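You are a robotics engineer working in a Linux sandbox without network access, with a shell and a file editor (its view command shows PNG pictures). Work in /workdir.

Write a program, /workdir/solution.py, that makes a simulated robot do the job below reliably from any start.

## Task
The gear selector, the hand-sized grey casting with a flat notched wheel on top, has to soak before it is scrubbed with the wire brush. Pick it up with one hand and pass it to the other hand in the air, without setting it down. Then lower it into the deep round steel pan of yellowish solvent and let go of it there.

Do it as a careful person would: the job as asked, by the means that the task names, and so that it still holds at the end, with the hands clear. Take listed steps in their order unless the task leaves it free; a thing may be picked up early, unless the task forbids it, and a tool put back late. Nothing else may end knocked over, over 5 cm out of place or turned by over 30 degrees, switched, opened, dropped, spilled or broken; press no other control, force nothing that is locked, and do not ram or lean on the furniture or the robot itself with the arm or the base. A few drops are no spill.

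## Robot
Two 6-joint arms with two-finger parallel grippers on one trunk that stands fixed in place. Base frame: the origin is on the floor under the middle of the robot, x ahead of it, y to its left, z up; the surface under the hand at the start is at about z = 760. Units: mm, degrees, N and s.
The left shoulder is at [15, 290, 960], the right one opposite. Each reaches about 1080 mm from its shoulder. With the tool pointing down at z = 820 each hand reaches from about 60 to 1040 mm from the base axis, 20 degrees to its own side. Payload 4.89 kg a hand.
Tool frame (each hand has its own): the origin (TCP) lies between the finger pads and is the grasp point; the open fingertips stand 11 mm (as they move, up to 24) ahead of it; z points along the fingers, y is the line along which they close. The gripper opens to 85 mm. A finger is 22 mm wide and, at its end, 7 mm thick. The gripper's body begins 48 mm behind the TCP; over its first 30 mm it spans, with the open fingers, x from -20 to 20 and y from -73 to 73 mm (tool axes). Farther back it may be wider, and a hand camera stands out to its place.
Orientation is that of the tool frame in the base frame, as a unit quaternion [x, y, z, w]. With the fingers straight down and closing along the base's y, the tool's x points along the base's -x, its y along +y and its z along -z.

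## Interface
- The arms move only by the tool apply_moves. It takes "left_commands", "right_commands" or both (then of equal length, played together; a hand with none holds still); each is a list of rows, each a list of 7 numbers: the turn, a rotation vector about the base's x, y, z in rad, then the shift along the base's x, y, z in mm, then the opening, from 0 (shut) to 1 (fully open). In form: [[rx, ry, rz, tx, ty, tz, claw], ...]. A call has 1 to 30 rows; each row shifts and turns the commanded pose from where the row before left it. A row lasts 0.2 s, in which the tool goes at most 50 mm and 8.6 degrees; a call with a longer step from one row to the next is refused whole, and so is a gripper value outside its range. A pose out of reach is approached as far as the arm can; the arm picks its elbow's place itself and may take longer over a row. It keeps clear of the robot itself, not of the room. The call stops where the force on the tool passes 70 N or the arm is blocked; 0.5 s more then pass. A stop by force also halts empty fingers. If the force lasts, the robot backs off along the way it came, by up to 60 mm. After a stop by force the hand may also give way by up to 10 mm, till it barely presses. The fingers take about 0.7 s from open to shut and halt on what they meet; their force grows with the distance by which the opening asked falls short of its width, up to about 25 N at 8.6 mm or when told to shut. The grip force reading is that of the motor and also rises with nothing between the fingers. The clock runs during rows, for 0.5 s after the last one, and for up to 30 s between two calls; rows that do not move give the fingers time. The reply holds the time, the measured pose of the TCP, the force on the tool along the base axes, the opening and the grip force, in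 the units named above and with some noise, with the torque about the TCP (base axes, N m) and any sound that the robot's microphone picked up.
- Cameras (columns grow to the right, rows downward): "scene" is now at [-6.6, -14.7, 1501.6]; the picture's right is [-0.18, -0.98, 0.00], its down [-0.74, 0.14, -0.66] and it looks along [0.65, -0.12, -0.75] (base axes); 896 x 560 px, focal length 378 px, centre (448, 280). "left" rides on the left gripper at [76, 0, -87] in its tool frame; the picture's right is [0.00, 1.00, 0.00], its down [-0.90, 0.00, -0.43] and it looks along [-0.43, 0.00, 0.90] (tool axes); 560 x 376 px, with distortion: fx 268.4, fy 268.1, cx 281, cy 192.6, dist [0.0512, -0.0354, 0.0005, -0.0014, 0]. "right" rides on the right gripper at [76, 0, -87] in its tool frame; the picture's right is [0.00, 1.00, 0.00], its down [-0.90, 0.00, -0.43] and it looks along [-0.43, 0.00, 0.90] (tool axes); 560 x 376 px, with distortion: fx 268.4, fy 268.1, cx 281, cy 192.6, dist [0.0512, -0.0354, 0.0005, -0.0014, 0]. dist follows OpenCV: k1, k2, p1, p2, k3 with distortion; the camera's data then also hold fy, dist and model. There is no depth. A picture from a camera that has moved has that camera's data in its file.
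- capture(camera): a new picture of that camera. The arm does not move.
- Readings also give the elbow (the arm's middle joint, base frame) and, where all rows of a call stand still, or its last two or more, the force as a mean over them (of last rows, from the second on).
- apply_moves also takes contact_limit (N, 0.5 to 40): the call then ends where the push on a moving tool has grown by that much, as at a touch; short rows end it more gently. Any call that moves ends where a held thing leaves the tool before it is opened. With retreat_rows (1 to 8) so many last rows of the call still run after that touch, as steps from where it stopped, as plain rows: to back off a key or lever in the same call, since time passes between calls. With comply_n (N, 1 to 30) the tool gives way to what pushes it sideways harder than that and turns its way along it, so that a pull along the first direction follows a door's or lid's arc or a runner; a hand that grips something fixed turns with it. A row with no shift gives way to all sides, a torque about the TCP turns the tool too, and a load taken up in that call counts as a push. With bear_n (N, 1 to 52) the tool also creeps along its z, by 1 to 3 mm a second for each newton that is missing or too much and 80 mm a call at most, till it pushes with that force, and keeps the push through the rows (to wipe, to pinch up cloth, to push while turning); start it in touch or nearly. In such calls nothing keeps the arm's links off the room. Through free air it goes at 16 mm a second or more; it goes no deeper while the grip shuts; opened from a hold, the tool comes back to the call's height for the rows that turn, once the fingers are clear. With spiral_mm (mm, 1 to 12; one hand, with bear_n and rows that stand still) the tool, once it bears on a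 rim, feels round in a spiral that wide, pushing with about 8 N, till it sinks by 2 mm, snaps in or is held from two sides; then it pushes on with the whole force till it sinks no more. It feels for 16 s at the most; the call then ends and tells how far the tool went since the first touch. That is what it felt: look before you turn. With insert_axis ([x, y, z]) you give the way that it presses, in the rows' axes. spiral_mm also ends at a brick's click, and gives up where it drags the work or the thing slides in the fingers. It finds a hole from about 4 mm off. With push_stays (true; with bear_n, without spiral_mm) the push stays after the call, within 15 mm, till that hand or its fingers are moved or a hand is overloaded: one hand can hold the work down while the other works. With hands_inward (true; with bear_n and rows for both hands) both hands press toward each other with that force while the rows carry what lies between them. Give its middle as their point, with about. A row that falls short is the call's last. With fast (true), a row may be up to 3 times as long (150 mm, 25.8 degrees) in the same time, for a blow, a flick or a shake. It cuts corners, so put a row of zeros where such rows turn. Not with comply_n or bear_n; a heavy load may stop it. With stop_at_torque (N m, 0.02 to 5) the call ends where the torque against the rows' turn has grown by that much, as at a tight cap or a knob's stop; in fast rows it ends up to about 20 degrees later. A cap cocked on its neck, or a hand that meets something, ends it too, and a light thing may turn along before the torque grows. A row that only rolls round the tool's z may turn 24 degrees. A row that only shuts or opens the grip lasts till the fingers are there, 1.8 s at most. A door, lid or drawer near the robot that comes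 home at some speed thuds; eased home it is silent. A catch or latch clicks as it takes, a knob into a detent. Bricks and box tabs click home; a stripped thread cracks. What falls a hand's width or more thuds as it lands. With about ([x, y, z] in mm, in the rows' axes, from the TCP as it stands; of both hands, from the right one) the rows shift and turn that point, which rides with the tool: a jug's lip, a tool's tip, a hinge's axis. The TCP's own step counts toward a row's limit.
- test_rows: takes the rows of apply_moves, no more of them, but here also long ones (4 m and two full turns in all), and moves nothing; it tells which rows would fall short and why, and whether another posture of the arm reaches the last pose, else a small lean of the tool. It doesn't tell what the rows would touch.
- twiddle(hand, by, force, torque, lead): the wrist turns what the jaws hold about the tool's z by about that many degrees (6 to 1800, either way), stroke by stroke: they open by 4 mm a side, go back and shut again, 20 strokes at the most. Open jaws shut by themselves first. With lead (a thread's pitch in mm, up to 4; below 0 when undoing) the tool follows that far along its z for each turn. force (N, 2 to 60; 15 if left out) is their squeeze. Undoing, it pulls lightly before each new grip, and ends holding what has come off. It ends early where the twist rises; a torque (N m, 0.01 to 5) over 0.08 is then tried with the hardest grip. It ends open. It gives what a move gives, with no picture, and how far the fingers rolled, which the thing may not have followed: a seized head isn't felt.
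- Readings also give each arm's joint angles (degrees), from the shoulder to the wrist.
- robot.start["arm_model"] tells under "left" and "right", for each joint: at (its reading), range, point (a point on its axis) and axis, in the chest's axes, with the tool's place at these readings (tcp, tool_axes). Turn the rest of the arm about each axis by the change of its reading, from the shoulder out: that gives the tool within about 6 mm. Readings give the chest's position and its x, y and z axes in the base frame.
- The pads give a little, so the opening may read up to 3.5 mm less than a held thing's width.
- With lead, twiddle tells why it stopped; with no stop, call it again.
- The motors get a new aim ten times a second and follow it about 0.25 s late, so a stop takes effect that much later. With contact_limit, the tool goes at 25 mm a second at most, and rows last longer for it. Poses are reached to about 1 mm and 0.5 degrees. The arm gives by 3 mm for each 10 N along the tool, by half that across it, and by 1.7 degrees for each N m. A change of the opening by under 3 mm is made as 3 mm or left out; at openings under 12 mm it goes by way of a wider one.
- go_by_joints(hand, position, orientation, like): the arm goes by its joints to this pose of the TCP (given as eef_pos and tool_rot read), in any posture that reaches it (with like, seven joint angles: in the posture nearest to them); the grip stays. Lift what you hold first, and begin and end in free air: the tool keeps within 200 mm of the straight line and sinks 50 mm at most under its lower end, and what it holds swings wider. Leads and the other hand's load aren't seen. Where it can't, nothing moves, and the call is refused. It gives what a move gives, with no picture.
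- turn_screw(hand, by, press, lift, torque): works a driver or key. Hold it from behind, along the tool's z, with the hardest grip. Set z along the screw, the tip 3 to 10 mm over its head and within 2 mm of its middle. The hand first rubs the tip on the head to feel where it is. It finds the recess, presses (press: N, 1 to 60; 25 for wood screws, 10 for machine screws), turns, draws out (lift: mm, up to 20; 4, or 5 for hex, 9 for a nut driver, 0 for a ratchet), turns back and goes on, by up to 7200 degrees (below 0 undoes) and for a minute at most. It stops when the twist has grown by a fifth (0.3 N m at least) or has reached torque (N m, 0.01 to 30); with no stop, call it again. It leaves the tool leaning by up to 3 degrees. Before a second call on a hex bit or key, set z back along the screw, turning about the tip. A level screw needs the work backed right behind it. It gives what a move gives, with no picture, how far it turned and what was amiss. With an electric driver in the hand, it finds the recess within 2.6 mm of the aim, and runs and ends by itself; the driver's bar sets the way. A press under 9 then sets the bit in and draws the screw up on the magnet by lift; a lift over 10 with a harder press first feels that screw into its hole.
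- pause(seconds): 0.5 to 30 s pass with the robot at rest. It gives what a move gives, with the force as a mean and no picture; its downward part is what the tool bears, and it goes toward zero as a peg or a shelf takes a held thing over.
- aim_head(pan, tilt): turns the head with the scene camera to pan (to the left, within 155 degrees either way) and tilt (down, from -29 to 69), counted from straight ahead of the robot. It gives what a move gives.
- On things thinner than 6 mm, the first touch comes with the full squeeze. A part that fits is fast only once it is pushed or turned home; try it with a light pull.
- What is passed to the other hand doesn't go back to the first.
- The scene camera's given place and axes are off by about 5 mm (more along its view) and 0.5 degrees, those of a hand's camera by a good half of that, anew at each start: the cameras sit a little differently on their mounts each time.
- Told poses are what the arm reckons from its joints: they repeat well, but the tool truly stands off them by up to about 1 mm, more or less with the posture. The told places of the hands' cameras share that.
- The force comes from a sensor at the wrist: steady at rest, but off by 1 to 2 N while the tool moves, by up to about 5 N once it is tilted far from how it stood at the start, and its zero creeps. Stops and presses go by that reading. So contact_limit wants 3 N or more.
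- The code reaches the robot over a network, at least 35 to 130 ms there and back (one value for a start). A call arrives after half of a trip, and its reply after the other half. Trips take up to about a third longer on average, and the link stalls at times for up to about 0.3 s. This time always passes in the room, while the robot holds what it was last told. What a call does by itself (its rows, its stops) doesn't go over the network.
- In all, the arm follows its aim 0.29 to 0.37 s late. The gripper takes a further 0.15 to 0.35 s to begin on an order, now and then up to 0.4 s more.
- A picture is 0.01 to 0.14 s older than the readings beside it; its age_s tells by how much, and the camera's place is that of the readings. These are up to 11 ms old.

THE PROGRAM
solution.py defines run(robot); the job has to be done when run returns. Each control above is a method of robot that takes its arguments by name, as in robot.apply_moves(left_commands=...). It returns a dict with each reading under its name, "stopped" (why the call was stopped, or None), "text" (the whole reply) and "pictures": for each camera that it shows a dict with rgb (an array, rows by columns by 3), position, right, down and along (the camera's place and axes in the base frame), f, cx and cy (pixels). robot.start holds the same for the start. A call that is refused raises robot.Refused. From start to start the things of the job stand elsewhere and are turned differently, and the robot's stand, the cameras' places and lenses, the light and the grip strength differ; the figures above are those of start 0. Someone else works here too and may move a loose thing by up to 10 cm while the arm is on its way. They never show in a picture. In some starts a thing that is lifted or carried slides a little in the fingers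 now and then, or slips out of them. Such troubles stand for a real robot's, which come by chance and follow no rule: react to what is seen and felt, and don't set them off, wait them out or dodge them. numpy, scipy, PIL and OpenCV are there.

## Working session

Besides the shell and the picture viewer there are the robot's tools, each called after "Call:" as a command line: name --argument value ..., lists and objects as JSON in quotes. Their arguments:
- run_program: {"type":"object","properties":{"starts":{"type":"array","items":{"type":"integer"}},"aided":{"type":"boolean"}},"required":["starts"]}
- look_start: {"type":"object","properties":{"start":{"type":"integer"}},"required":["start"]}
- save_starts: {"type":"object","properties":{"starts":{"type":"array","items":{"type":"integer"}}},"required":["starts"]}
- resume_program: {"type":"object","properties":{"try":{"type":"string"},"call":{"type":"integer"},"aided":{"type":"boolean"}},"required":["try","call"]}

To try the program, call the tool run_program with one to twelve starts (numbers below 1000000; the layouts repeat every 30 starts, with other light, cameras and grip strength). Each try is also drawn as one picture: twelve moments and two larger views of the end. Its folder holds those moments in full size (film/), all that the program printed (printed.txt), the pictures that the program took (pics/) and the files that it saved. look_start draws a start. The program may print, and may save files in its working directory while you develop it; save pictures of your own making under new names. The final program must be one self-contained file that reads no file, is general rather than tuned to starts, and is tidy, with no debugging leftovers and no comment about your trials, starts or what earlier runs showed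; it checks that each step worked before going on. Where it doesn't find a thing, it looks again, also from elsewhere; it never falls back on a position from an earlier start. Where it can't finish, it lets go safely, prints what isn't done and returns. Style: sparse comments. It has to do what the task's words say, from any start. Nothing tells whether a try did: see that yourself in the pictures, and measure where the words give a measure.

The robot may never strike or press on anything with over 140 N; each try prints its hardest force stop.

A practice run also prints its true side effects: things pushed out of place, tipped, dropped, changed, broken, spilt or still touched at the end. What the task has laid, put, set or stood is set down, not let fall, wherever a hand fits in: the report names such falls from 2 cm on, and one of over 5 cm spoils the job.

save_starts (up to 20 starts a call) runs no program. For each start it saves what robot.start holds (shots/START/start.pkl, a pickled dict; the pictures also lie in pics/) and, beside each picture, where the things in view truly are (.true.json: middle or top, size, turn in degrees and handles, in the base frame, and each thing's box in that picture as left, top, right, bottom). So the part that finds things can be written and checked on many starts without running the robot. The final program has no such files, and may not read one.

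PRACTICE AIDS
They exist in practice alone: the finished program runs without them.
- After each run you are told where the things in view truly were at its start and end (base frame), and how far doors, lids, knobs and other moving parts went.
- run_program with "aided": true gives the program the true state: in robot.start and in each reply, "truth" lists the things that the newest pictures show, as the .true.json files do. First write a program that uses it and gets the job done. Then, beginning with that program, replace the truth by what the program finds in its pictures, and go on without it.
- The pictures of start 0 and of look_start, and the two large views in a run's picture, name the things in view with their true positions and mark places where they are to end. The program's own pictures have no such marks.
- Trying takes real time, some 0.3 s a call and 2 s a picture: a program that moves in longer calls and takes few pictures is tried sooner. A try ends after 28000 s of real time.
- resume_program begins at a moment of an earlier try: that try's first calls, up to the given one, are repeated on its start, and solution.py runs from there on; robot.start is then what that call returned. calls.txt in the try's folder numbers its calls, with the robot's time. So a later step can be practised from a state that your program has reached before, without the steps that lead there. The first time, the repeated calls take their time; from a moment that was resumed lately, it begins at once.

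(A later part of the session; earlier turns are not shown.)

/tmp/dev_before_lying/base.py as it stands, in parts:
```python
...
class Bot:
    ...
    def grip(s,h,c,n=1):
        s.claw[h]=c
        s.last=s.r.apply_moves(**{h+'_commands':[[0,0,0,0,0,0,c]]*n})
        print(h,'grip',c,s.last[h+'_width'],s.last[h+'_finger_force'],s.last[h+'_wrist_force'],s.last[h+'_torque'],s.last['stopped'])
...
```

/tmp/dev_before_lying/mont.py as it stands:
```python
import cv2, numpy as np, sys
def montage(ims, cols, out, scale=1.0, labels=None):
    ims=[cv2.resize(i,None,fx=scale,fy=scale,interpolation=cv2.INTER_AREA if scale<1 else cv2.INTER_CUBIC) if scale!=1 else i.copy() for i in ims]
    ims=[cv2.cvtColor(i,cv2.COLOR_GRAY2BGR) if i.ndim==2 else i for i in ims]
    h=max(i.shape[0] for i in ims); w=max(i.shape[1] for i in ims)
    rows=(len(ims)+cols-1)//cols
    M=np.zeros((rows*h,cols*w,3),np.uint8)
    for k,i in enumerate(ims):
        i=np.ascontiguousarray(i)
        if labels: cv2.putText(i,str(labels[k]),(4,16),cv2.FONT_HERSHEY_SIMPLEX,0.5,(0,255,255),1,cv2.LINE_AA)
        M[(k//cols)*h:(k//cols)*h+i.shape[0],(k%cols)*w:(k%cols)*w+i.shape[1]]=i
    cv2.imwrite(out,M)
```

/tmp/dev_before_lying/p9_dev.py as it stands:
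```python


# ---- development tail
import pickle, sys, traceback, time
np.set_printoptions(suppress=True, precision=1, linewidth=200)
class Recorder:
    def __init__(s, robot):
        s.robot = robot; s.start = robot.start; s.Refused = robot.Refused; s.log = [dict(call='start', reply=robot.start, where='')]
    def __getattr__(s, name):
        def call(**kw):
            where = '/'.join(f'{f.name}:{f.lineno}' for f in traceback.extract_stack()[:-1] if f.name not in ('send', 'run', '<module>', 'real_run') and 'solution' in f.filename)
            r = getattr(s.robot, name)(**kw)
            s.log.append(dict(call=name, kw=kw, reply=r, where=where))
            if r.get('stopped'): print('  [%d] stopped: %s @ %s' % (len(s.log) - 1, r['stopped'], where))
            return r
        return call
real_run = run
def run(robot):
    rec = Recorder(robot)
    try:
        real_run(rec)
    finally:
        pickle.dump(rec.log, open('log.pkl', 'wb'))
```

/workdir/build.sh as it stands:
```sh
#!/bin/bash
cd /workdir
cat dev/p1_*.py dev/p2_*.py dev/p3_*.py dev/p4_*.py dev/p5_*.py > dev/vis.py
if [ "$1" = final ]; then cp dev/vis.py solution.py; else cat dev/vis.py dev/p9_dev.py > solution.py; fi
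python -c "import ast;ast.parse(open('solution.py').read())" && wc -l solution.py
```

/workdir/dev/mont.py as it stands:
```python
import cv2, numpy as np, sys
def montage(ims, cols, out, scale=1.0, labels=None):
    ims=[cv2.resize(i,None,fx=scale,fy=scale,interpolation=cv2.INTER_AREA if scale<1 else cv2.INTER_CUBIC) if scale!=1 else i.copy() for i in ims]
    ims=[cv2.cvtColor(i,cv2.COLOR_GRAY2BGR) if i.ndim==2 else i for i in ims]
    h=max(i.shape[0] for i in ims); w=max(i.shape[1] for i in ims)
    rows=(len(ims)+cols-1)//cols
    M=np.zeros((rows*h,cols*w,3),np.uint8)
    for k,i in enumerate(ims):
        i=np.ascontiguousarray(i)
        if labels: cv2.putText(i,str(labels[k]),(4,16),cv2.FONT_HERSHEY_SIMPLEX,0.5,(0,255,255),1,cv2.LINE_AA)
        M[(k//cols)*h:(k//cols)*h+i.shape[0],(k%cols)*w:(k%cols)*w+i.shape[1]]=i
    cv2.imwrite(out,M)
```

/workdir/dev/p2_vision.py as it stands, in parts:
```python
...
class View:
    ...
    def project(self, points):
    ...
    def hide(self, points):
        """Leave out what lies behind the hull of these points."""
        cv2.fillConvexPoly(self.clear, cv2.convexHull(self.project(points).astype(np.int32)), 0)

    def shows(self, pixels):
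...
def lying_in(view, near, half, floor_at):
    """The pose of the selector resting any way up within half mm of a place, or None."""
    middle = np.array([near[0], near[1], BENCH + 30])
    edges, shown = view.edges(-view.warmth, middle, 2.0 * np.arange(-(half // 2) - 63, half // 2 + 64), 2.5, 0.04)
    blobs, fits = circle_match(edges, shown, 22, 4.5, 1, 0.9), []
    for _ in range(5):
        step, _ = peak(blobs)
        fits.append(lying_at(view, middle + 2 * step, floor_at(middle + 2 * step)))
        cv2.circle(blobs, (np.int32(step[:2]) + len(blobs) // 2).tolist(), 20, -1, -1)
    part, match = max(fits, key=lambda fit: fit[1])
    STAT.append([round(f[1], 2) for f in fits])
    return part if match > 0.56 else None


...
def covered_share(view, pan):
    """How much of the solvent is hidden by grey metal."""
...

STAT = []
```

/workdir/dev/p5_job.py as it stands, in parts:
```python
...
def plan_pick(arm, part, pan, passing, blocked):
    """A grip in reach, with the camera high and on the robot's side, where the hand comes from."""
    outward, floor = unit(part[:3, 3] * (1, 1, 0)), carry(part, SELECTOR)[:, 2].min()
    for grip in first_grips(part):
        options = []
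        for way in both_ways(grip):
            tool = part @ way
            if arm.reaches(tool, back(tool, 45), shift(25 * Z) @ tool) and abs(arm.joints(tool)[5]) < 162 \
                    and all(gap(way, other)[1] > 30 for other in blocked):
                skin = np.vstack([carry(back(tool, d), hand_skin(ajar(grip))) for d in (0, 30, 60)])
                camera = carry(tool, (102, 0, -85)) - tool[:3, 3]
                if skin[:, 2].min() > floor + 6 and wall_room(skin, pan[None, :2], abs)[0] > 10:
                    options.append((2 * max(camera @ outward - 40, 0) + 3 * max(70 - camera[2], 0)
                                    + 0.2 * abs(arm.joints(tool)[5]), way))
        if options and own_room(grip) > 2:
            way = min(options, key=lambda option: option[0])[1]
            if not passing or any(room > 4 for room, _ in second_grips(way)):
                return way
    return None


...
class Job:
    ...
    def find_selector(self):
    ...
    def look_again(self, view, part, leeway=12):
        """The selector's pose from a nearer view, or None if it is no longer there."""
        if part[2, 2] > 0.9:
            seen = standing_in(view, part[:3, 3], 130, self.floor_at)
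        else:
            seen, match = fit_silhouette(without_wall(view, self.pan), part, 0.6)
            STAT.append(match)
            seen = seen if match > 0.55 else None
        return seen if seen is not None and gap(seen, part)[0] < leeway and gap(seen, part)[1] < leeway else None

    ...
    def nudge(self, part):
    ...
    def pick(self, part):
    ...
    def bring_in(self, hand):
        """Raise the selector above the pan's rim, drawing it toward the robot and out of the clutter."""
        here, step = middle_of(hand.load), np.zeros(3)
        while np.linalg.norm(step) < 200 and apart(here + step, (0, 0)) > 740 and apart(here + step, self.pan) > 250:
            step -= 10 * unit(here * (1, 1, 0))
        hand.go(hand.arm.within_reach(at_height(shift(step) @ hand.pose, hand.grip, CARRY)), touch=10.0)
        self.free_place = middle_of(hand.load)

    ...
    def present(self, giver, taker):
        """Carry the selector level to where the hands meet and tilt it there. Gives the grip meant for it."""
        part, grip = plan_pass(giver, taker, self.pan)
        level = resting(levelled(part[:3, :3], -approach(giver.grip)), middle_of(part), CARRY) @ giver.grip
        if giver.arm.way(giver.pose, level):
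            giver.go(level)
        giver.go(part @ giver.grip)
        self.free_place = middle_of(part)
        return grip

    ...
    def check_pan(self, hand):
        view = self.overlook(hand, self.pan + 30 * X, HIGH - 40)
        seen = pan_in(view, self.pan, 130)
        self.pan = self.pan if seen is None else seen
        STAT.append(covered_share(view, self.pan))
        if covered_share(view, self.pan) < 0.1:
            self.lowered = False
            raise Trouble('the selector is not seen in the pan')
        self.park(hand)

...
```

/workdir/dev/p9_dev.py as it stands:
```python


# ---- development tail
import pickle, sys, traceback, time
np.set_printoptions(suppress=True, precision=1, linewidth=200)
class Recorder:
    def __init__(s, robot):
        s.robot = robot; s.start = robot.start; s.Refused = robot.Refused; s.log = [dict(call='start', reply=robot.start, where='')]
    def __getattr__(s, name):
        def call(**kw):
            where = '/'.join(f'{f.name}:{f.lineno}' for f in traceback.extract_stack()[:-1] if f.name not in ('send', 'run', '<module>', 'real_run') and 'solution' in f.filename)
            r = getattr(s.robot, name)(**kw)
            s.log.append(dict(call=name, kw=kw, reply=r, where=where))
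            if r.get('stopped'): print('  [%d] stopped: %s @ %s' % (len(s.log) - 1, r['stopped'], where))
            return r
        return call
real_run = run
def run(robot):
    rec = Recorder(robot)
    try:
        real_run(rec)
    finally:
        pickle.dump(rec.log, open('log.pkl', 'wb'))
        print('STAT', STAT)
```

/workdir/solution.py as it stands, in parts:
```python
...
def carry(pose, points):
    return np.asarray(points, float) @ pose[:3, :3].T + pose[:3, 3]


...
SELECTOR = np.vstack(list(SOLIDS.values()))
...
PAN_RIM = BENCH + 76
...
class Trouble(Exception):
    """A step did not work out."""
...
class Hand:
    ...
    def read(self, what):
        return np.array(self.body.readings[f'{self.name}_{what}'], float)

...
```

```bash
cd /workdir && cp -r dev dev_bak_$(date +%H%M) && python - <<'E'
def rep(a,b):
    global s
    assert s.count(a)==1,(a,s.count(a))
    s=s.replace(a,b)
p='dev/p2_vision.py';s=open(p).read()
rep("""        cv2.fillConvexPoly(self.clear, cv2.convexHull(self.project(points).astype(np.int32)), 0)
""","""        pixels = self.project(points)
        if abs(pixels).max() < 5000:
            cv2.fillConvexPoly(self.clear, cv2.convexHull(pixels.astype(np.int32)), 0)
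""")
rep("    STAT.append([round(f[1], 2) for f in fits])\n","")
rep("\n\nSTAT = []\n","")
open(p,'w').write(s)
p='dev/p5_job.py';s=open(p).read()
rep("            STAT.append(match)\n","")
rep("        STAT.append(covered_share(view, self.pan))\n","")
rep('"""A grip in reach, with the camera high and on the robot\'s side, where the hand comes from."""','"""A grip in reach and clear of the pan, with the camera high and on the robot\'s side; or None."""')
rep('"""Carry the selector level to where the hands meet and tilt it there. Gives the grip meant for it."""','"""Carry the selector level to where the hands meet and tilt it there. Gives the taker\'s grip."""')
open(p,'w').write(s)
p='dev/p9_dev.py';s=open(p).read()
s=s.replace("        print('STAT', STAT)\n","").replace("        print('STAT', STAT)","")
open(p,'w').write(s)
E
./build.sh final; grep -n "STAT\|pickle\|open(" solution.py; awk 'length>120{print FNR": "length}' solution.py; python -m pyflakes solution.py 2>&1 | head; sed -n '/^# -* plans/,$p' solution.py
```

```text
1184 solution.py
python3.13: No module named pyflakes
# ---------------------------------------------------------------- plans

CARRY = PAN_RIM + 25
HIGH = BENCH + 320
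PASS_SLOPE = 38.0
RELEASE_SLOPES = (43.0, 58.0, 70.0)
RUN_IN = 32.0
OPEN_BENCH = np.array([580, 0, BENCH])


def back(pose, distance):
    return pose @ shift(-distance * Z)


def withdrawn(pose, distance=60.0):
    return shift(0.2 * distance * Z) @ back(pose, distance)


def apart(a, b):
    return float(np.hypot(a[0] - b[0], a[1] - b[1]))


def at_height(tool, grip, lowest):
    """The tool pose, raised or lowered till the lowest point of the held selector is at this height."""
    return shift((lowest - carry(tool @ inv(grip), SELECTOR)[:, 2].min()) * Z) @ tool


def sloping(flat, up, slope):
    """The selector's attitude in which the hand of a flat grip points down a slope toward x."""
    return turn(Y, slope) @ np.array([approach(flat), np.cross(up, approach(flat)), up])


def strain(angles):
    """How far a posture is from an easy one."""
    return np.inf if angles is None else float(np.sum(((angles[2:] - (95, 90, 90, 0)) / (50, 80, 35, 200)) ** 2))


def plan_pick(arm, part, pan, passing, blocked):
    """A grip in reach and clear of the pan, with the camera high and on the robot's side; or None."""
    outward, floor = unit(part[:3, 3] * (1, 1, 0)), carry(part, SELECTOR)[:, 2].min()
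    for grip in first_grips(part):
        options = []
        for way in both_ways(grip):
            tool = part @ way
            if arm.reaches(tool, back(tool, 45), shift(25 * Z) @ tool) and abs(arm.joints(tool)[5]) < 162 \
                    and all(gap(way, other)[1] > 30 for other in blocked):
                skin = np.vstack([carry(back(tool, d), hand_skin(ajar(grip))) for d in (0, 30, 60)])
                camera = carry(tool, (102, 0, -85)) - tool[:3, 3]
                if skin[:, 2].min() > floor + 6 and wall_room(skin, pan[None, :2], abs)[0] > 10:
                    options.append((2 * max(camera @ outward - 40, 0) + 3 * max(70 - camera[2], 0)
                                    + 0.2 * abs(arm.joints(tool)[5]), way))
        if options and own_room(grip) > 2:
            way = min(options, key=lambda option: option[0])[1]
            if not passing or any(room > 4 for room, _ in second_grips(way)):
                return way
    return None


def beside_pan(part, pan):
    return PAN_RADIUS < apart(middle_of(part), pan) < PAN_RADIUS + 90


def plan_nudge(arm, part, pan):
    """Where shut fingers begin and end a push away from the pan, or else toward the open bench; or None."""
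    middle, points, options = middle_of(part), carry(part, SELECTOR), []
    aim, length, leeway = (middle - pan, 70, 90) if beside_pan(part, pan) else (OPEN_BENCH - middle, 130, 40)
    for slant, spin in itertools.product(range(-leeway, leeway + 1, 10), (-90, 90)):
        way = heading(bearing(aim) + slant)
        tool = frame(turn(Z, bearing(way) + spin) @ DOWN, (*middle[:2], BENCH + 45))
        start = next(pose for pose in (shift(-d * way) @ tool for d in itertools.count(40, 5))
                     if min(clearance(back(pose, d), 0, points) for d in (0, 15, 30)) > 10)
        end, goal = shift(length * way) @ start, middle + length * way
        skin = np.vstack([carry(pose, hand_skin(0)) for pose in np.linspace(start, end, 5)])
        if arm.reaches(start, end, back(start, 130), back(end, 70)) and wall_room(skin, pan[None, :2], abs)[0] > 14 \
                and apart(goal, pan) > min(apart(middle, pan), PAN_RADIUS + 90):
            options.append((abs(slant) + 0.3 * apart(goal, OPEN_BENCH) + 10 * strain(arm.joints(start)), start, end))
    return min(options, key=lambda option: option[0])[1:] if options else None


def plan_pass(giver, taker, pan):
    """The selector's pose for the pass, beside the pan, and the second hand's grip."""
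    here, options = giver.load[:3, 3], []
    for room, grip in second_grips(giver.grip)[:4]:
        flat, other, hand = (grip, giver.grip, taker) if kind(grip) == 'flat' else (giver.grip, grip, giver)
        tilted = sloping(flat, -approach(other), PASS_SLOPE)
        for x, y in itertools.product((480, 540, 600, 660), range(-350, 351, 50)):
            nearest = min(apart(p, pan) for p in np.linspace(here[:2], (x, y), 20))
            detour = (apart((x, y), pan) + apart((x, y), here) + 8 * max(PAN_RADIUS + 80 - nearest, 0)) / 200
            for direction in -hand.arm.sign * np.arange(20, 111, 15) if apart((x, y), pan) > 250 else ():
                part = resting(turn(Z, direction) @ tilted, np.array([x, y, 0]), CARRY)
                cost = strain(giver.arm.joints(part @ giver.grip)) + strain(taker.arm.joints(part @ grip))
                options.append((cost + detour - room, part, grip))
    for cost, part, grip in sorted(options, key=lambda option: option[0]):
        giving, taking = part @ giver.grip, part @ grip
        if cost < np.inf and taker.arm.reaches(back(taking, 160)) and giver.arm.reaches(back(giving, 120)):
            links = np.vstack([taker.arm.spine(back(taking, d)) for d in (0, 160)])
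            if cdist(links, giver.arm.spine(giving)).min() > 165 and links[:, 2].min() > PAN_RIM + 70:
                return part, grip
    raise Trouble('the hands find no way to meet')


def fit_in_pan(grip, slope):
    """A tool pose that rests the selector in a pan at the origin, with most room from its wall; and that room."""
    lay = sloping(grip, Z, slope) if kind(grip) == 'flat' else levelled(np.eye(3), RESTS[int(kind(grip) == 'foot')])
    tool, skin = at_height(frame(lay) @ grip, grip, PAN_FLOOR), hand_skin(OPEN)
    points = np.vstack([carry(withdrawn(tool, d), skin) for d in range(0, 61, 15)])
    points = np.vstack([carry(tool @ inv(grip), SELECTOR), points])
    middles = np.array(list(itertools.product(range(-48, 49, 3), repeat=2)), float)
    rooms = wall_room(points[points[:, 2] < PAN_RIM + 25][::2], middles)
    return shift((*-middles[np.argmax(rooms)], 0)) @ tool, rooms.max()


def plan_release(hand, place, floor, least_room):
    """The tool pose from which the selector is eased onto the floor at a place, as upright as a pan allows."""
    for slope in RELEASE_SLOPES:
        tool, room = fit_in_pan(hand.grip, slope)
        if room > least_room:
            break
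    options = []
    for direction in range(0, 360, 15):
        ready = frame(turn(Z, direction), (place[0], place[1], floor - PAN_FLOOR)) @ back(tool, RUN_IN)
        above = at_height(ready, hand.grip, CARRY + 40)
        cost = sum(strain(hand.arm.joints(pose)) for pose in (above, back(ready, -RUN_IN)))
        options.append((cost + gap(ready, hand.pose)[1] / 60, ready, above))
    for cost, ready, above in sorted(options, key=lambda option: option[0]):
        if cost < np.inf and hand.arm.way(hand.pose, above):
            return ready
    raise Trouble(f'the {hand.name} hand cannot reach where the selector is to go')


# ---------------------------------------------------------------- the job

OVERLOOKS = [(780, 150), (780, -150), (700, 450), (700, -450), (480, 200), (480, -200)]


class Job:
    def __init__(self, robot):
        self.body = Body(robot)
        self.hands = self.body.hands
        self.pan = None
        self.last_seen = None
        self.free_place = None
        self.carrier = None
        self.passed = False
        self.lowered = False
        self.least_room = 3.0
        self.blocked = []

    def floor_at(self, place):
        return PAN_FLOOR if apart(place, self.pan) < PAN_RADIUS - 20 else BENCH

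    def hands_for(self, place):
        """The hands by their nearness to a place, favouring the one that had the selector last."""
        return sorted(self.hands, key=lambda hand: apart(hand.arm.base, place) - 400 * (hand is self.carrier))

    def other(self, hand):
        return self.hands[hand is self.hands[0]]

    def rise(self, hand):
        if hand.pose[2, 3] < HIGH - 60:
            hand.go(hand.arm.within_reach(shift((HIGH - 50 - hand.pose[2, 3]) * Z) @ hand.pose), touch=15.0)

    def park(self, hand):
        """Take an empty hand up and aside."""
        if gap(hand.pose, hand.park)[0] > 10:
            self.rise(hand)
            hand.go(hand.park)
        hand.set_opening(OPEN)

    def overlook(self, hand, place, height=HIGH):
        """A view from above a place, with the other hand out of the way."""
        self.park(self.other(hand))
        self.rise(hand)
        hand.set_opening(OPEN)
        hand.go(hand.arm.within_reach(frame(turn(Y, 8) @ DOWN, (*np.clip(place[:2], (400, -450), (800, 450)), height))))
        return hand.look()

    def find_pan(self):
        for hand in self.hands:
            self.park(hand)
        self.body.do('aim_head', pan=0, tilt=50)
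        guess = pan_in(View(self.body.picture('scene')), (650, 0), 600)
        for place in ([] if guess is None else [guess + 50 * X]) + OVERLOOKS:
            self.pan = pan_in(self.overlook(self.hands_for(place)[0], place), place, 300)
            if self.pan is not None:
                return
        raise Trouble('the pan is not to be seen')

    def find_selector(self):
        steps = [(0, 0, 0), (120, 0, 0), (60, 160, 0), (60, -160, 0), (-140, 0, 0)]
        for place in ([] if self.last_seen is None else list(self.last_seen + steps)) + OVERLOOKS:
            hand = self.hands_for(place)[0]
            view, near = self.overlook(hand, place), hand.pose[:3, 3] + 60 * X
            part = standing_in(view, near, 330, self.floor_at)
            if part is None:
                part = lying_in(without_wall(view, self.pan), near, 330, self.floor_at)
                if part is not None:
                    part = self.look_again(self.overlook(hand, middle_of(part), HIGH - 45), part, 40)
            if part is not None:
                self.last_seen = middle_of(part)
                return part
        raise Trouble('the selector is not seen anywhere')

    def look_again(self, view, part, leeway=12):
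        """The selector's pose from a nearer view, or None if it is no longer there."""
        if part[2, 2] > 0.9:
            seen = standing_in(view, part[:3, 3], 130, self.floor_at)
        else:
            seen, match = fit_silhouette(without_wall(view, self.pan), part, 0.6)
            seen = seen if match > 0.55 else None
        return seen if seen is not None and gap(seen, part)[0] < leeway and gap(seen, part)[1] < leeway else None

    def choose_grip(self, part):
        """Once passed, the selector is held by the second hand alone."""
        hands, blocked, self.blocked = self.hands_for(middle_of(part)), self.blocked, []
        for passing, hand in [(False, self.carrier)] if self.passed else itertools.product((True, False), hands):
            grip = plan_pick(hand.arm, part, self.pan, passing, blocked)
            if grip is not None:
                self.blocked = blocked + [grip]
                return hand, grip
        self.nudge(part)
        raise Trouble('the selector could not be taken where it lay')

    def nudge(self, part):
        for hand in self.hands_for(middle_of(part)):
            push = plan_nudge(hand.arm, part, self.pan)
            if push is not None:
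                start, end = push
                self.park(self.other(hand))
                hand.set_opening(0.0)
                hand.go(hand.arm.within_reach(shift((HIGH - 30 - start[2, 3]) * Z) @ start))
                hand.go(back(start, 130))
                hand.go(start, touch=5.0)
                hand.feel(end, 9.0)
                hand.go(shift(10 * unit((start - end)[:3, 3])) @ hand.pose, touch=9.0)
                self.last_seen = middle_of(part) + (hand.pose - start)[:3, 3]
                return

    def reach_for(self, hand, grip, part):
        """Bring an open hand to its grip, looking again on the way. False if the selector has gone."""
        above = hand.arm.within_reach(back(part @ grip, 130))
        step = (HIGH - 30 - above[2, 3]) * Z - 50 * unit(part[:3, 3] * (1, 1, 0))
        hand.go(hand.arm.within_reach(shift(step) @ above))
        for distance in (130, 45):
            hand.go(hand.arm.within_reach(back(part @ grip, distance), 0), touch=7.0)
            if kind(grip) == 'rim' or distance > 100:
                part = self.look_again(hand.view() if kind(grip) == 'rim' else hand.look(), part)
            if part is None:
                return False
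        hand.go(hand.arm.within_reach(part @ grip, 0), touch=4.0)
        return True

    def pick(self, part):
        hand, grip = self.choose_grip(part)
        self.park(self.other(hand))
        hand.set_opening(ajar(grip))
        found = self.reach_for(hand, grip, part)
        self.blocked = []
        if not found:
            raise Trouble('the selector is no longer where it was')
        if not hand.seize(grip):
            raise Trouble('the jaws missed the selector')
        self.carrier, self.free_place = hand, middle_of(hand.load)
        away = 25 * unit((self.free_place - self.pan) * (1, 1, 0)) * beside_pan(hand.load, self.pan)
        hand.go(hand.arm.within_reach(shift(25 * Z + away) @ hand.pose, 0), step=8)
        if kind(grip) == 'rim' and not self.check_grip(hand, hand):
            raise Trouble('the wheel is not seen between the fingers')
        self.bring_in(hand)

    def bring_in(self, hand):
        """Raise the selector above the pan's rim, drawing it toward the robot and out of the clutter."""
        here, step = middle_of(hand.load), np.zeros(3)
        while np.linalg.norm(step) < 200 and apart(here + step, (0, 0)) > 740 and apart(here + step, self.pan) > 250:
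            step -= 10 * unit(here * (1, 1, 0))
        hand.go(hand.arm.within_reach(at_height(shift(step) @ hand.pose, hand.grip, CARRY)), touch=10.0)
        self.free_place = middle_of(hand.load)

    @staticmethod
    def check_grip(hand, watcher):
        """Measure how the selector now sits in a hand, if the watcher's camera faces its wheel."""
        part = held_in(watcher.view(), hand.load) if watcher.pose[:3, 2] @ hand.load[:3, 2] < -0.5 else None
        if part is not None:
            hand.grip = inv(part) @ hand.pose
        return part is not None

    def present(self, giver, taker):
        """Carry the selector level to where the hands meet and tilt it there. Gives the taker's grip."""
        part, grip = plan_pass(giver, taker, self.pan)
        level = resting(levelled(part[:3, :3], -approach(giver.grip)), middle_of(part), CARRY) @ giver.grip
        if giver.arm.way(giver.pose, level):
            giver.go(level)
        giver.go(part @ giver.grip)
        self.free_place = middle_of(part)
        return grip

    def hand_over(self, giver, taker):
        grip = self.present(giver, taker)
        taker.set_opening(ajar(grip))
        taker.go(taker.arm.within_reach(shift(60 * Z) @ back(giver.load @ grip, 160)))
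        taker.go(back(giver.load @ grip, 90))
        for _ in range(3):
            self.check_grip(giver, taker if kind(grip) == 'rim' else giver)
            grip = next((other for _, other in second_grips(giver.grip) if gap(other, grip)[1] < 30), None)
            if grip is None:
                raise Trouble('there is no room for the second hand')
            taker.go(back(giver.load @ grip, 55), touch=6.0)
            if taker.feel(giver.load @ grip, 4.0) and taker.seize(grip):
                break
            taker.set_opening(ajar(grip))
            taker.go(back(taker.pose, 80), touch=12.0)
        else:
            raise Trouble('the second hand gets no hold')
        self.carrier, self.passed = taker, True
        giver.set_opening(ajar(giver.grip))
        giver.go(back(giver.pose, 45), touch=8.0)
        self.check_grip(taker, giver)
        giver.go(back(giver.pose, 75))
        self.park(giver)

    def hover(self, hand):
        """Carry the selector over the pan and see that this is still there. Gives the pose to lower it to."""
        for lift in (40, 110, 110, 200, 110, 110):
            ready = plan_release(hand, self.pan, PAN_FLOOR, self.least_room)
            hand.go(hand.arm.within_reach(at_height(ready, hand.grip, CARRY + lift)))
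            seen = pan_in(hand.look(), self.pan, 130, 0.3)
            if seen is not None and apart(seen, self.pan) < 11:
                return ready
            seen = pan_in(View(self.body.picture('scene')), self.pan, 150) if seen is None else seen
            self.pan = self.pan if seen is None else seen
        raise Trouble('the pan is no longer to be seen')

    def lower(self, hand, ready):
        """The last part runs along the fingers, so a slide in them only makes the selector touch down sooner."""
        if not hand.feel(ready, 5.0) or hand.feel(back(ready, -RUN_IN - 16), 3.0, step=4):
            self.least_room += 10
            hand.go(hand.arm.within_reach(at_height(hand.pose, hand.grip, CARRY)), touch=15.0)
            raise Trouble('the selector did not come to rest on the bottom')
        self.last_seen = middle_of(hand.load)

    @staticmethod
    def let_go(hand):
        touch, grip = hand.pose, hand.grip
        if kind(grip) == 'flat':
            # It leans on the lower finger, which eases it down onto its foot.
            hand.set_opening(grip_width(grip) + 8)
            hand.feel(shift(-14 * Z) @ touch, 8.0)
            hand.set_opening(OPEN)
            hand.go(shift(-2 * Z) @ touch, touch=12.0)
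        else:
            hand.set_opening(ajar(grip))
        hand.go(withdrawn(hand.pose), touch=12.0)

    def check_pan(self, hand):
        view = self.overlook(hand, self.pan + 30 * X, HIGH - 40)
        seen = pan_in(view, self.pan, 130)
        self.pan = self.pan if seen is None else seen
        if covered_share(view, self.pan) < 0.1:
            self.lowered = False
            raise Trouble('the selector is not seen in the pan')
        self.park(hand)

    def attempt(self):
        if self.pan is None:
            self.find_pan()
        if not self.lowered:
            if not any(hand.holds for hand in self.hands):
                self.pick(self.find_selector())
            if not self.passed:
                self.hand_over(self.carrier, self.other(self.carrier))
            self.lower(self.carrier, self.hover(self.carrier))
            self.lowered = True
            self.let_go(self.carrier)
        self.check_pan(self.carrier)

    def recover(self, for_good):
        """Draw the empty hands back. Put the selector on the bench if it is not passed yet, or for good."""
        for hand in sorted(self.hands, key=lambda hand: hand.holds):
            if hand.holds and (for_good or not self.passed):
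                ready = plan_release(hand, self.free_place, self.floor_at(self.free_place), 0)
                hand.go(at_height(ready, hand.grip, CARRY), touch=12.0)
                self.lower(hand, ready)
                self.let_go(hand)
            elif not hand.holds and hand.pose[2, 3] < HIGH - 60:
                hand.set_opening(min(max(hand.opening, hand.read('width') + 15), OPEN))
                hand.feel(hand.arm.within_reach(back(hand.pose, 70)), 15.0)
            if not hand.holds and (for_good or self.other(hand).holds):
                self.park(hand)

    def run(self, tries=14):
        for count in range(tries + 2):
            try:
                if count:
                    self.recover(count >= tries)
                if count >= tries:
                    break
                return self.attempt()
            except Trouble as trouble:
                print('Trouble:', trouble)
                self.last_seen = trouble.place if isinstance(trouble, Dropped) else self.last_seen
        print('Not done: the selector was not', 'lowered into the pan.' if self.passed else 'passed or put in the pan.')


def run(robot):
    Job(robot).run()
```

```bash
cd /workdir && python - <<'E'
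def rep(a,b):
    global s
    assert s.count(a)==1,(a,s.count(a))
    s=s.replace(a,b)
p='dev/p5_job.py';s=open(p).read()
rep("""            raise Trouble('the wheel is not seen between the fingers')
        self.bring_in(hand)
""","""            raise Trouble('the wheel is not seen between the fingers')
""")
rep("""                self.pick(self.find_selector())
            if not self.passed:""","""                self.pick(self.find_selector())
            if carry(self.carrier.load, SELECTOR)[:, 2].min() < PAN_RIM + 10:
                self.bring_in(self.carrier)
            if not self.passed:""")
rep("""        print('Not done: the selector was not', 'lowered into the pan.' if self.passed else 'passed or put in the pan.')
""","""        steps = ['passing the selector', 'lowering it into the pan', 'getting the hands clear of it']
        print('Not done:', ', '.join(steps[self.passed + self.lowered:]))
""")
rep("""    def nudge(self, part):
""","""    def nudge(self, part):
        \"\"\"Push the selector, with shut fingers, to where it can be taken.\"\"\"
""")
open(p,'w').write(s)
E
./build.sh final; cp solution.py dev/final_v1.py
(OMP_NUM_THREADS=1 timeout 560 python dev/mock.py mps 3 0 1 2 3 4 5 6 7 8 9 10 11 12 13 14 > /tmp/m1.txt 2>&1 &  OMP_NUM_THREADS=1 timeout 560 python dev/mock.py rLp 4 15 16 17 18 19 20 21 22 23 24 25 26 27 28 29 > /tmp/m2.txt 2>&1; wait); cat /tmp/m1.txt /tmp/m2.txt | cut -c1-260
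```

```text
1187 solution.py
0 [749. 123.] pan [ 568. -234.] clock 118 cpu 3 end 43 arms 264 hands 8.2 low 32 wall 10/18  l:rim10 r:flat52 []
1 [1046.  173.] pan [ 592. -442.] clock 140 cpu 18 end 44 arms 219 hands 2.5 low 33 wall 8/15  l:rim30 r:flat52 []
2 [954. -25.] pan [510. -52.] clock 140 cpu 3 end 31 arms 239 hands 13.6 low 32 wall 6/7  r:rim20 l:flat52 []
3 [738. 302.] pan [ 588. -259.] clock 127 cpu 3 end 43 arms 256 hands 8.2 low 32 wall 10/20  l:rim10 r:flat52 []
4 [875. 103.] pan [539. -57.] clock 123 cpu 3 end 43 arms 201 hands 8.4 low 33 wall 10/18  l:rim5 r:flat52 []
5 [779.   4.] pan [600. -37.] clock 123 cpu 3 end 43 arms 259 hands 8.5 low 30 wall 9/18  l:rim11 r:flat52 []
6 [806. 127.] pan [590.  -5.] clock 124 cpu 3 end 43 arms 264 hands 8.2 low 32 wall 10/18  l:rim10 r:flat52 []
7 [989. 129.] pan [577. 183.] clock 114 cpu 3 end 43 arms 270 hands 7.9 low 32 wall 10/18  l:rim15 r:flat52 []
8 [831.  83.] pan [453. -66.] clock 129 cpu 3 end 43 arms 225 hands 8.2 low 32 wall 10/20  l:rim10 r:flat52 []
9 [783. 115.] pan [482.  43.] clock 116 cpu 3 end 43 arms 246 hands 8.2 low 32 wall 10/18  l:rim10 r:flat52 []
10 [913. 196.] pan [ 605. -209.] clock 124 cpu 3 end 43 arms 264 hands 8.2 low 32 wall 10/18  l:rim10 r:flat52 []
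11 [743. 116.] pan [551.  37.] clock 115 cpu 3 end 43 arms 217 hands 8.2 low 32 wall 10/18  l:rim10 r:flat52 []
12 [790. 149.] pan [ 596. -305.] clock 119 cpu 3 end 43 arms 264 hands 8.2 low 32 wall 10/18  l:rim10 r:flat52 []
13 [877. 135.] pan [ 500. -391.] clock 130 cpu 3 end 43 arms 225 hands 8.2 low 32 wall 10/18  l:rim10 r:flat52 []
14 [849.   1.] pan [ 655. -156.] clock 118 cpu 3 end 43 arms 264 hands 8.2 low 32 wall 10/20  l:rim10 r:flat52 []
15 [976.  52.] pan [ 443. -373.] clock 165 cpu 4 end 40 arms 270 hands 9.9 low 32 wall 8/8 (2, array([ 437., -371.])) l:rim20 r:flat52 r:flat18 []
16 [876.  88.] pan [ 579. -186.] clock 166 cpu 4 end 40 arms 253 hands 7.8 low 33 wall 8/8 (2, array([ 590., -210.])) l:rim5 r:flat52 r:flat18 []
17 [885. 103.] pan [455.  -4.] clock 175 cpu 4 end 40 arms 260 hands 7.5 low 32 wall 8/8 (2, array([475.,   1.])) l:rim10 r:flat53 r:flat18 []
18 [980. 106.] pan [628. -27.] clock 176 cpu 4 end 40 arms 267 hands 6.1 low 32 wall 8/8 (2, array([631., -53.])) l:rim20 r:flat52 r:flat18 []
19 [822.  78.] pan [ 539. -438.] clock 169 cpu 3 end 41 arms 260 hands 7.5 low 32 wall 16/19 (4, array([ 522., -436.])) l:rim10 r:flat53 r:flat29 []
20 [874. 192.] pan [ 614. -283.] clock 166 cpu 3 end 41 arms 260 hands 7.5 low 32 wall 16/17 (4, array([ 612., -269.])) l:rim10 r:flat53 r:flat29 []
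21 [927. 117.] pan [588.  28.] clock 135 cpu 67 end 23 arms 218 hands 4.8 low 33 wall 70/51 (5, array([604.,  11.])) l:rim5 r:flat52 ['the selector could not be taken where it lay', 'the selector could not be taken where it lay', 'the selector could not be tak
22 [1051.  196.] pan [ 572. -289.] clock 172 cpu 4 end 40 arms 214 hands 19.9 low 34 wall 8/10 (2, array([ 546., -276.])) l:rim45 r:flat52 r:flat18 []
23 [891. 107.] pan [ 566. -393.] clock 180 cpu 4 end 38 arms 260 hands 7.5 low 32 wall 12/18 (5, array([ 564., -392.])) l:rim10 r:flat52 r:flat50 ['the right arm has no way to [ 453. -347.  926.]']
24 [833.  89.] pan [ 475. -130.] clock 166 cpu 3 end 41 arms 256 hands 7.5 low 32 wall 15/19 (3, array([ 505., -129.])) l:rim10 r:flat52 r:flat27 []
25 [1032.  101.] pan [ 549. -331.] clock 187 cpu 25 end 41 arms 169 hands 6.5 low 32 wall 16/19 (4, array([ 601., -148.])) l:rim35 r:flat52 r:flat29 []
26 [885. 142.] pan [ 576. -191.] clock 160 cpu 3 end 9 arms 253 hands 7.8 low 33 wall 31/30 (1, array([ 576., -179.])) l:rim5 r:flat52 r:foot5 []
27 [963. 209.] pan [681.  72.] clock 150 cpu 3 end 9 arms 239 hands 4.8 low 33 wall 33/34 (1, array([682.,  61.])) l:rim5 r:flat52 r:foot5 []
28 [872.  90.] pan [ 475. -295.] clock 133 cpu 96 end 10 arms 260 hands 7.5 low 32 wall 71/55 (4, array([ 471., -303.])) l:rim10 r:flat52 ['the selector could not be taken where it lay', 'the selector could not be taken where it lay', 'the selector could not b
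29 [935. 159.] pan [694.  58.] clock 159 cpu 3 end 41 arms 239 hands 4.8 low 33 wall 18/21 (3, array([696.,  52.])) l:rim5 r:flat52 r:flat27 []
```

Call:
run_program --starts '[1030,2051,3112,4173,5234,6295,7356,8417,9478,10539,11600,12661]'

```text
start 1030: the program ran to its end; ended at 132 s after 49 calls; force stops 0; side effects: none; picture: runs/023_start1030/film.png
truly, at the start (base frame, mm): gear selector middle [847.0, 216.0, 788.0], turned 80.0 degrees; parts wash pan middle [607.0, -287.0, 798.0], turned 124.0 degrees; roller lever middle [826.0, 176.0, 814.0], turned to 0.1 degrees (shut 0.0, open 18.0); wire brush middle [844.0, -364.0, 775.0], turned 68.0 degrees; selector wheel middle [853.0, 215.0, 807.0], turned to 0.0 degrees (shut -36.0, open 36.0)
truly, at the end (base frame, mm): gear selector middle [586.0, -265.0, 792.0], turned -145.0 degrees; parts wash pan middle [607.0, -287.0, 798.0], turned 124.0 degrees; piston middle [570.0, -810.0, 790.0], turned -60.0 degrees
truly, parts that move: roller lever turns from 0 (shut) to 18 (open) degrees: 0.1 at the start, 0.1 to 0.1 on the way, 0.1 at the end; selector wheel turns from -36 (shut) to 36 (open) degrees: 0 at the start, 0 to 0 on the way, 0 at the end; lever roller turns from 0 (shut) to 360 (open) degrees: 0.1 at the start, -3 to 0.3 on the way, -3 at the end

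start 2051: the program ran to its end; ended at 133 s after 48 calls; force stops 0; side effects: none; picture: runs/023_start2051/film.png
truly, at the start (base frame, mm): gear selector middle [778.0, 133.0, 788.0], turned 88.0 degrees; parts wash pan middle [499.0, -22.0, 798.0], turned 104.0 degrees; selector wheel middle [784.0, 133.0, 807.0], turned to 0.0 degrees (shut -36.0, open 36.0); roller lever middle [763.0, 90.0, 814.0], turned to 0.1 degrees (shut 0.0, open 18.0); lever roller middle [779.0, 92.0, 811.0], turned to 0.1 degrees (shut 0.0, open 360.0); wire brush middle [744.0, -364.0, 775.0], turned 68.0 degrees; domed hub cap middle [883.0, -196.0, 798.0], turned -90.0 degrees; swing arm crankcase middle [995.0, 346.0, 870.0], turned -90.0 degrees; steel strap middle [958.0, -203.0, 819.0], turned -45.0 degrees
truly, at the end (base frame, mm): gear selector middle [469.0, -16.0, 792.0], turned -117.0 degrees; parts wash pan middle [499.0, -22.0, 798.0], turned 104.0 degrees; piston middle [470.0, -810.0, 790.0], turned -60.0 degrees; stator plate middle [455.0, -895.0, 770.0], turned -80.0 degrees
truly, parts that move: selector wheel turns from -36 (shut) to 36 (open) degrees: 0 at the start, 0 to 0 on the way, 0 at the end; roller lever turns from 0 (shut) to 18 (open) degrees: 0.1 at the start, 0.1 to 0.1 on the way, 0.1 at the end; lever roller turns from 0 (shut) to 360 (open) degrees: 0.1 at the start, 0.1 to 0.3 on the way, 0.1 at the end

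start 3112: the program ran to its end; ended at 132 s after 47 calls; force stops 0; side effects: none; picture: runs/023_start3112/film.png
truly, at the start (base frame, mm): gear selector middle [1048.0, 197.0, 788.0], turned 95.0 degrees; parts wash pan middle [600.0, -221.0, 798.0], turned -72.0 degrees; spark plug middle [400.0, 800.0, 810.0], turned -70.0 degrees; cylinder head middle [400.0, 800.0, 782.0], turned -70.0 degrees
truly, at the end (base frame, mm): gear selector middle [588.0, -228.0, 792.0], turned 85.0 degrees; parts wash pan middle [600.0, -221.0, 798.0], turned -72.0 degrees; piston middle [570.0, -760.0, 790.0], turned -60.0 degrees; stator plate middle [555.0, -845.0, 770.0], turned -80.0 degrees
truly, parts that move: roller lever turns from 0 (shut) to 18 (open) degrees: 0.1 at the start, 0.1 to 0.1 on the way, 0.1 at the end; selector wheel turns from -36 (shut) to 36 (open) degrees: 0 at the start, -0.1 to 0 on the way, 0 at the end; lever roller turns from 0 (shut) to 360 (open) degrees: 0.3 at the start, -0.1 to 0.3 on the way, -0.1 at the end

start 4173: the program ran to its end; ended at 175 s after 62 calls; force stops 0; side effects: none; picture: runs/023_start4173/film.png
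truly, at the start (base frame, mm): gear selector middle [778.0, 282.0, 788.0], turned 3.0 degrees; parts wash pan middle [568.0, -214.0, 798.0], turned 161.0 degrees; wire brush middle [794.0, -314.0, 775.0], turned 68.0 degrees; roller lever middle [734.0, 293.0, 814.0], turned to 0.1 degrees (shut 0.0, open 18.0); selector wheel middle [778.0, 276.0, 807.0], turned to 0.0 degrees (shut -36.0, open 36.0); domed hub cap middle [933.0, -146.0, 798.0], turned -90.0 degrees
truly, at the end (base frame, mm): gear selector middle [538.0, -211.0, 792.0], turned -126.0 degrees; parts wash pan middle [568.0, -214.0, 798.0], turned 161.0 degrees; piston middle [520.0, -760.0, 790.0], turned -60.0 degrees; stator plate middle [505.0, -845.0, 770.0], turned -80.0 degrees
truly, parts that move: roller lever turns from 0 (shut) to 18 (open) degrees: 0.1 at the start, 0.1 to 0.1 on the way, 0.1 at the end; selector wheel turns from -36 (shut) to 36 (open) degrees: 0 at the start, 0 to 0 on the way, 0 at the end; lever roller turns from 0 (shut) to 360 (open) degrees: 0.2 at the start, 0.1 to 0.2 on the way, 0.1 at the end
Trouble: the selector slipped out of the left hand

start 5234: the program ran to its end; ended at 237 s after 91 calls; force stops 0; side effects: none; picture: runs/023_start5234/film.png
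truly, at the start (base frame, mm): gear selector middle [869.0, 91.0, 788.0], turned 169.0 degrees; parts wash pan middle [607.0, -207.0, 798.0], turned -159.0 degrees; wire brush middle [844.0, -364.0, 775.0], turned 68.0 degrees
truly, at the end (base frame, mm): gear selector middle [583.0, -190.0, 792.0], turned -142.0 degrees; parts wash pan middle [607.0, -207.0, 798.0], turned -159.0 degrees; piston middle [570.0, -810.0, 790.0], turned -60.0 degrees
truly, parts that move: selector wheel turns from -36 (shut) to 36 (open) degrees: 0 at the start, 0 to 0 on the way, 0 at the end; roller lever turns from 0 (shut) to 18 (open) degrees: 0.1 at the start, 0.1 to 0.1 on the way, 0.1 at the end; lever roller turns from 0 (shut) to 360 (open) degrees: 0.1 at the start, 0 to 0.1 on the way, 0 at the end
Trouble: the selector slipped out of the left hand
Trouble: the selector slipped out of the left hand
Trouble: the selector slipped out of the left hand

start 6295: the program ran to its end; ended at 362 s after 111 calls; force stops 0; side effects: none; picture: runs/023_start6295/film.png
truly, at the start (base frame, mm): gear selector middle [1034.0, 103.0, 788.0], turned -5.0 degrees; parts wash pan middle [533.0, -363.0, 798.0], turned 64.0 degrees; spark plug middle [350.0, 750.0, 810.0], turned -70.0 degrees; cylinder head middle [350.0, 750.0, 782.0], turned -70.0 degrees; wire brush middle [794.0, -364.0, 775.0], turned 68.0 degrees
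truly, at the end (base frame, mm): gear selector middle [518.0, -342.0, 792.0], turned -146.0 degrees; parts wash pan middle [533.0, -363.0, 798.0], turned 64.0 degrees; piston middle [520.0, -810.0, 790.0], turned -60.0 degrees; selector wheel middle [515.0, -337.0, 811.0], turned to 0.0 degrees (shut -36.0, open 36.0); roller lever middle [562.0, -329.0, 818.0], turned to 0.1 degrees (shut 0.0, open 18.0)
truly, parts that move: roller lever turns from 0 (shut) to 18 (open) degrees: 0.1 at the start, 0.1 to 0.1 on the way, 0.1 at the end; selector wheel turns from -36 (shut) to 36 (open) degrees: 0 at the start, 0 to 0 on the way, 0 at the end; lever roller turns from 0 (shut) to 360 (open) degrees: -0.2 at the start, -0.2 to 0.1 on the way, -0.1 at the end
Trouble: the selector slipped out of the left hand
Trouble: the selector slipped out of the left hand
Trouble: the selector slipped out of the left hand
Trouble: the selector slipped out of the left hand

start 7356: the program ran to its end; ended at 192 s after 78 calls; force stops 0; side effects: none; picture: runs/023_start7356/film.png
truly, at the start (base frame, mm): gear selector middle [819.0, 92.0, 788.0], turned -108.0 degrees; parts wash pan middle [501.0, 12.0, 798.0], turned -88.0 degrees; roller lever middle [845.0, 129.0, 814.0], turned to 0.1 degrees (shut 0.0, open 18.0); selector wheel middle [813.0, 94.0, 807.0], turned to 0.0 degrees (shut -36.0, open 36.0); wire brush middle [794.0, -414.0, 775.0], turned 68.0 degrees
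truly, at the end (base frame, mm): gear selector middle [505.0, -20.0, 792.0], turned -24.0 degrees; parts wash pan middle [501.0, 12.0, 798.0], turned -88.0 degrees; piston middle [520.0, -860.0, 790.0], turned -60.0 degrees
truly, parts that move: roller lever turns from 0 (shut) to 18 (open) degrees: 0.1 at the start, 0.1 to 0.1 on the way, 0.1 at the end; selector wheel turns from -36 (shut) to 36 (open) degrees: 0 at the start, 0 to 0 on the way, 0 at the end; lever roller turns from 0 (shut) to 360 (open) degrees: 0.3 at the start, 0.2 to 0.3 on the way, 0.2 at the end
Trouble: the selector slipped out of the left hand
Trouble: the selector slipped out of the left hand

start 8417: the program ran to its end; ended at 140 s after 48 calls; force stops 0; side effects: none; picture: runs/023_start8417/film.png
truly, at the start (base frame, mm): gear selector middle [883.0, 101.0, 788.0], turned 157.0 degrees; parts wash pan middle [543.0, -45.0, 798.0], turned -89.0 degrees; selector wheel middle [886.0, 107.0, 807.0], turned to 0.0 degrees (shut -36.0, open 36.0)
truly, at the end (base frame, mm): gear selector middle [514.0, -36.0, 792.0], turned -128.0 degrees; parts wash pan middle [543.0, -45.0, 798.0], turned -89.0 degrees; piston middle [520.0, -860.0, 790.0], turned -60.0 degrees
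truly, parts that move: selector wheel turns from -36 (shut) to 36 (open) degrees: 0 at the start, 0 to 0 on the way, 0 at the end; roller lever turns from 0 (shut) to 18 (open) degrees: 0.1 at the start, 0.1 to 0.1 on the way, 0.1 at the end; lever roller turns from 0 (shut) to 360 (open) degrees: -0 at the start, -0.1 to -0 on the way, -0.1 at the end

start 9478: the program ran to its end; ended at 130 s after 52 calls; force stops 0; side effects: none; picture: runs/023_start9478/film.png
truly, at the start (base frame, mm): gear selector middle [870.0, 88.0, 788.0], turned 164.0 degrees; parts wash pan middle [536.0, -251.0, 798.0], turned -169.0 degrees
truly, at the end (base frame, mm): gear selector middle [510.0, -240.0, 792.0], turned -138.0 degrees; parts wash pan middle [536.0, -251.0, 798.0], turned -169.0 degrees; piston middle [520.0, -810.0, 790.0], turned -60.0 degrees; stator plate middle [505.0, -895.0, 770.0], turned -80.0 degrees
truly, parts that move: selector wheel turns from -36 (shut) to 36 (open) degrees: 0 at the start, 0 to 0 on the way, 0 at the end; roller lever turns from 0 (shut) to 18 (open) degrees: 0.1 at the start, 0.1 to 0.1 on the way, 0.1 at the end

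start 10539: the program ran to its end; ended at 124 s after 48 calls; force stops 0; side effects: none; picture: runs/023_start10539/film.png
truly, at the start (base frame, mm): gear selector middle [738.0, 99.0, 788.0], turned 79.0 degrees; parts wash pan middle [480.0, -30.0, 798.0], turned 126.0 degrees; domed hub cap middle [883.0, -246.0, 798.0], turned -90.0 degrees; wire brush middle [744.0, -414.0, 775.0], turned 68.0 degrees; roller lever middle [717.0, 59.0, 814.0], turned to 0.1 degrees (shut 0.0, open 18.0); lever roller middle [733.0, 59.0, 811.0], turned to 0.1 degrees (shut 0.0, open 360.0); flywheel side crankcase middle [861.0, -184.0, 789.0], turned -90.0 degrees; steel strap middle [958.0, -253.0, 819.0], turned -45.0 degrees; selector wheel middle [744.0, 98.0, 807.0], turned to 0.0 degrees (shut -36.0, open 36.0)
truly, at the end (base frame, mm): gear selector middle [474.0, -64.0, 792.0], turned -31.0 degrees; parts wash pan middle [480.0, -30.0, 798.0], turned 126.0 degrees; piston middle [470.0, -860.0, 790.0], turned -60.0 degrees
truly, parts that move: roller lever turns from 0 (shut) to 18 (open) degrees: 0.1 at the start, 0.1 to 0.1 on the way, 0.1 at the end; lever roller turns from 0 (shut) to 360 (open) degrees: 0.1 at the start, 0.1 to 0.4 on the way, 0.1 at the end; selector wheel turns from -36 (shut) to 36 (open) degrees: 0 at the start, 0 to 0 on the way, 0 at the end

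start 11600: the program ran to its end; ended at 128 s after 47 calls; force stops 0; side effects: none; picture: runs/023_start11600/film.png
truly, at the start (base frame, mm): gear selector middle [874.0, 189.0, 788.0], turned -158.0 degrees; parts wash pan middle [535.0, -254.0, 798.0], turned -102.0 degrees; wire brush middle [744.0, -314.0, 775.0], turned 68.0 degrees; domed hub cap middle [883.0, -146.0, 798.0], turned -90.0 degrees; rubber clog middle [841.0, -666.0, 794.0], turned -95.0 degrees; steel strap middle [958.0, -153.0, 819.0], turned -45.0 degrees; selector wheel middle [872.0, 195.0, 807.0], turned to 0.0 degrees (shut -36.0, open 36.0)
truly, at the end (base frame, mm): gear selector middle [509.0, -236.0, 792.0], turned -143.0 degrees; parts wash pan middle [535.0, -254.0, 798.0], turned -102.0 degrees; piston middle [470.0, -760.0, 790.0], turned -60.0 degrees; stator plate middle [455.0, -845.0, 770.0], turned -80.0 degrees
truly, parts that move: selector wheel turns from -36 (shut) to 36 (open) degrees: 0 at the start, 0 to 0.1 on the way, 0 at the end; roller lever turns from 0 (shut) to 18 (open) degrees: 0.1 at the start, 0.1 to 0.2 on the way, 0.1 at the end

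start 12661: the program ran to its end; ended at 203 s after 64 calls; force stops 0; side effects: none; picture: runs/023_start12661/film.png
truly, at the start (base frame, mm): gear selector middle [1029.0, 120.0, 788.0], turned 6.0 degrees; parts wash pan middle [521.0, -379.0, 798.0], turned -110.0 degrees; spark plug middle [350.0, 750.0, 810.0], turned -70.0 degrees; cylinder head middle [350.0, 750.0, 782.0], turned -70.0 degrees
truly, at the end (base frame, mm): gear selector middle [517.0, -391.0, 792.0], turned 117.0 degrees; parts wash pan middle [521.0, -379.0, 798.0], turned -110.0 degrees; roller lever middle [524.0, -436.0, 818.0], turned to 0.1 degrees (shut 0.0, open 18.0); piston middle [520.0, -810.0, 790.0], turned -60.0 degrees; selector wheel middle [522.0, -389.0, 811.0], turned to 0.0 degrees (shut -36.0, open 36.0); stator plate middle [505.0, -895.0, 770.0], turned -80.0 degrees
truly, parts that move: roller lever turns from 0 (shut) to 18 (open) degrees: 0.1 at the start, 0.1 to 0.1 on the way, 0.1 at the end; selector wheel turns from -36 (shut) to 36 (open) degrees: 0 at the start, -0.1 to 0 on the way, 0 at the end; lever roller turns from 0 (shut) to 360 (open) degrees: 1.5 at the start, 1.4 to 1.6 on the way, 1.5 at the end
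Trouble: the selector slipped out of the left hand
```

```bash
cd /workdir && ls runs/023_start1030 runs/023_start1030/film runs/023_start1030/pics; cat > /tmp/v.py <<'E'
import sys,glob,os;sys.path.insert(0,'/workdir/dev')
from mont import montage
import cv2
ims=[];lab=[]
for d in sorted(glob.glob('/workdir/runs/023_start*'),key=lambda d:int(d.split('start')[1])):
    f=sorted(x for x in glob.glob(d+'/pics/*.png'))
    for x in f[-3:]:
        im=cv2.imread(x);ims.append(cv2.resize(im,(336,226)));lab.append(d.split('start')[1]+' '+os.path.basename(x)[:-4])
montage(ims,6,'/workdir/view/a.png',1.0,lab)
E
python /tmp/v.py
```

```text
runs/023_start1030:
calls.txt
film
film.png
pics
printed.txt
solution.py

runs/023_start1030/film:
00_0s.png
01_9s.png
02_17s.png
03_32s.png
04_50s.png
05_63s.png
06_71s.png
07_83s.png
08_97s.png
09_110s.png
10_123s.png
11_132s.png

runs/023_start1030/pics:
000_left.json
000_left.png
000_right.json
000_right.png
000_scene.json
000_scene.png
005_scene.json
005_scene.png
007_right.json
007_right.png
012_left.json
012_left.png
016_left.json
016_left.png
018_left.json
018_left.png
023_left.json
023_left.png
033_left.json
033_left.png
040_left.json
040_left.png
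051_right.json
051_right.png
064_right.json
064_right.png
```

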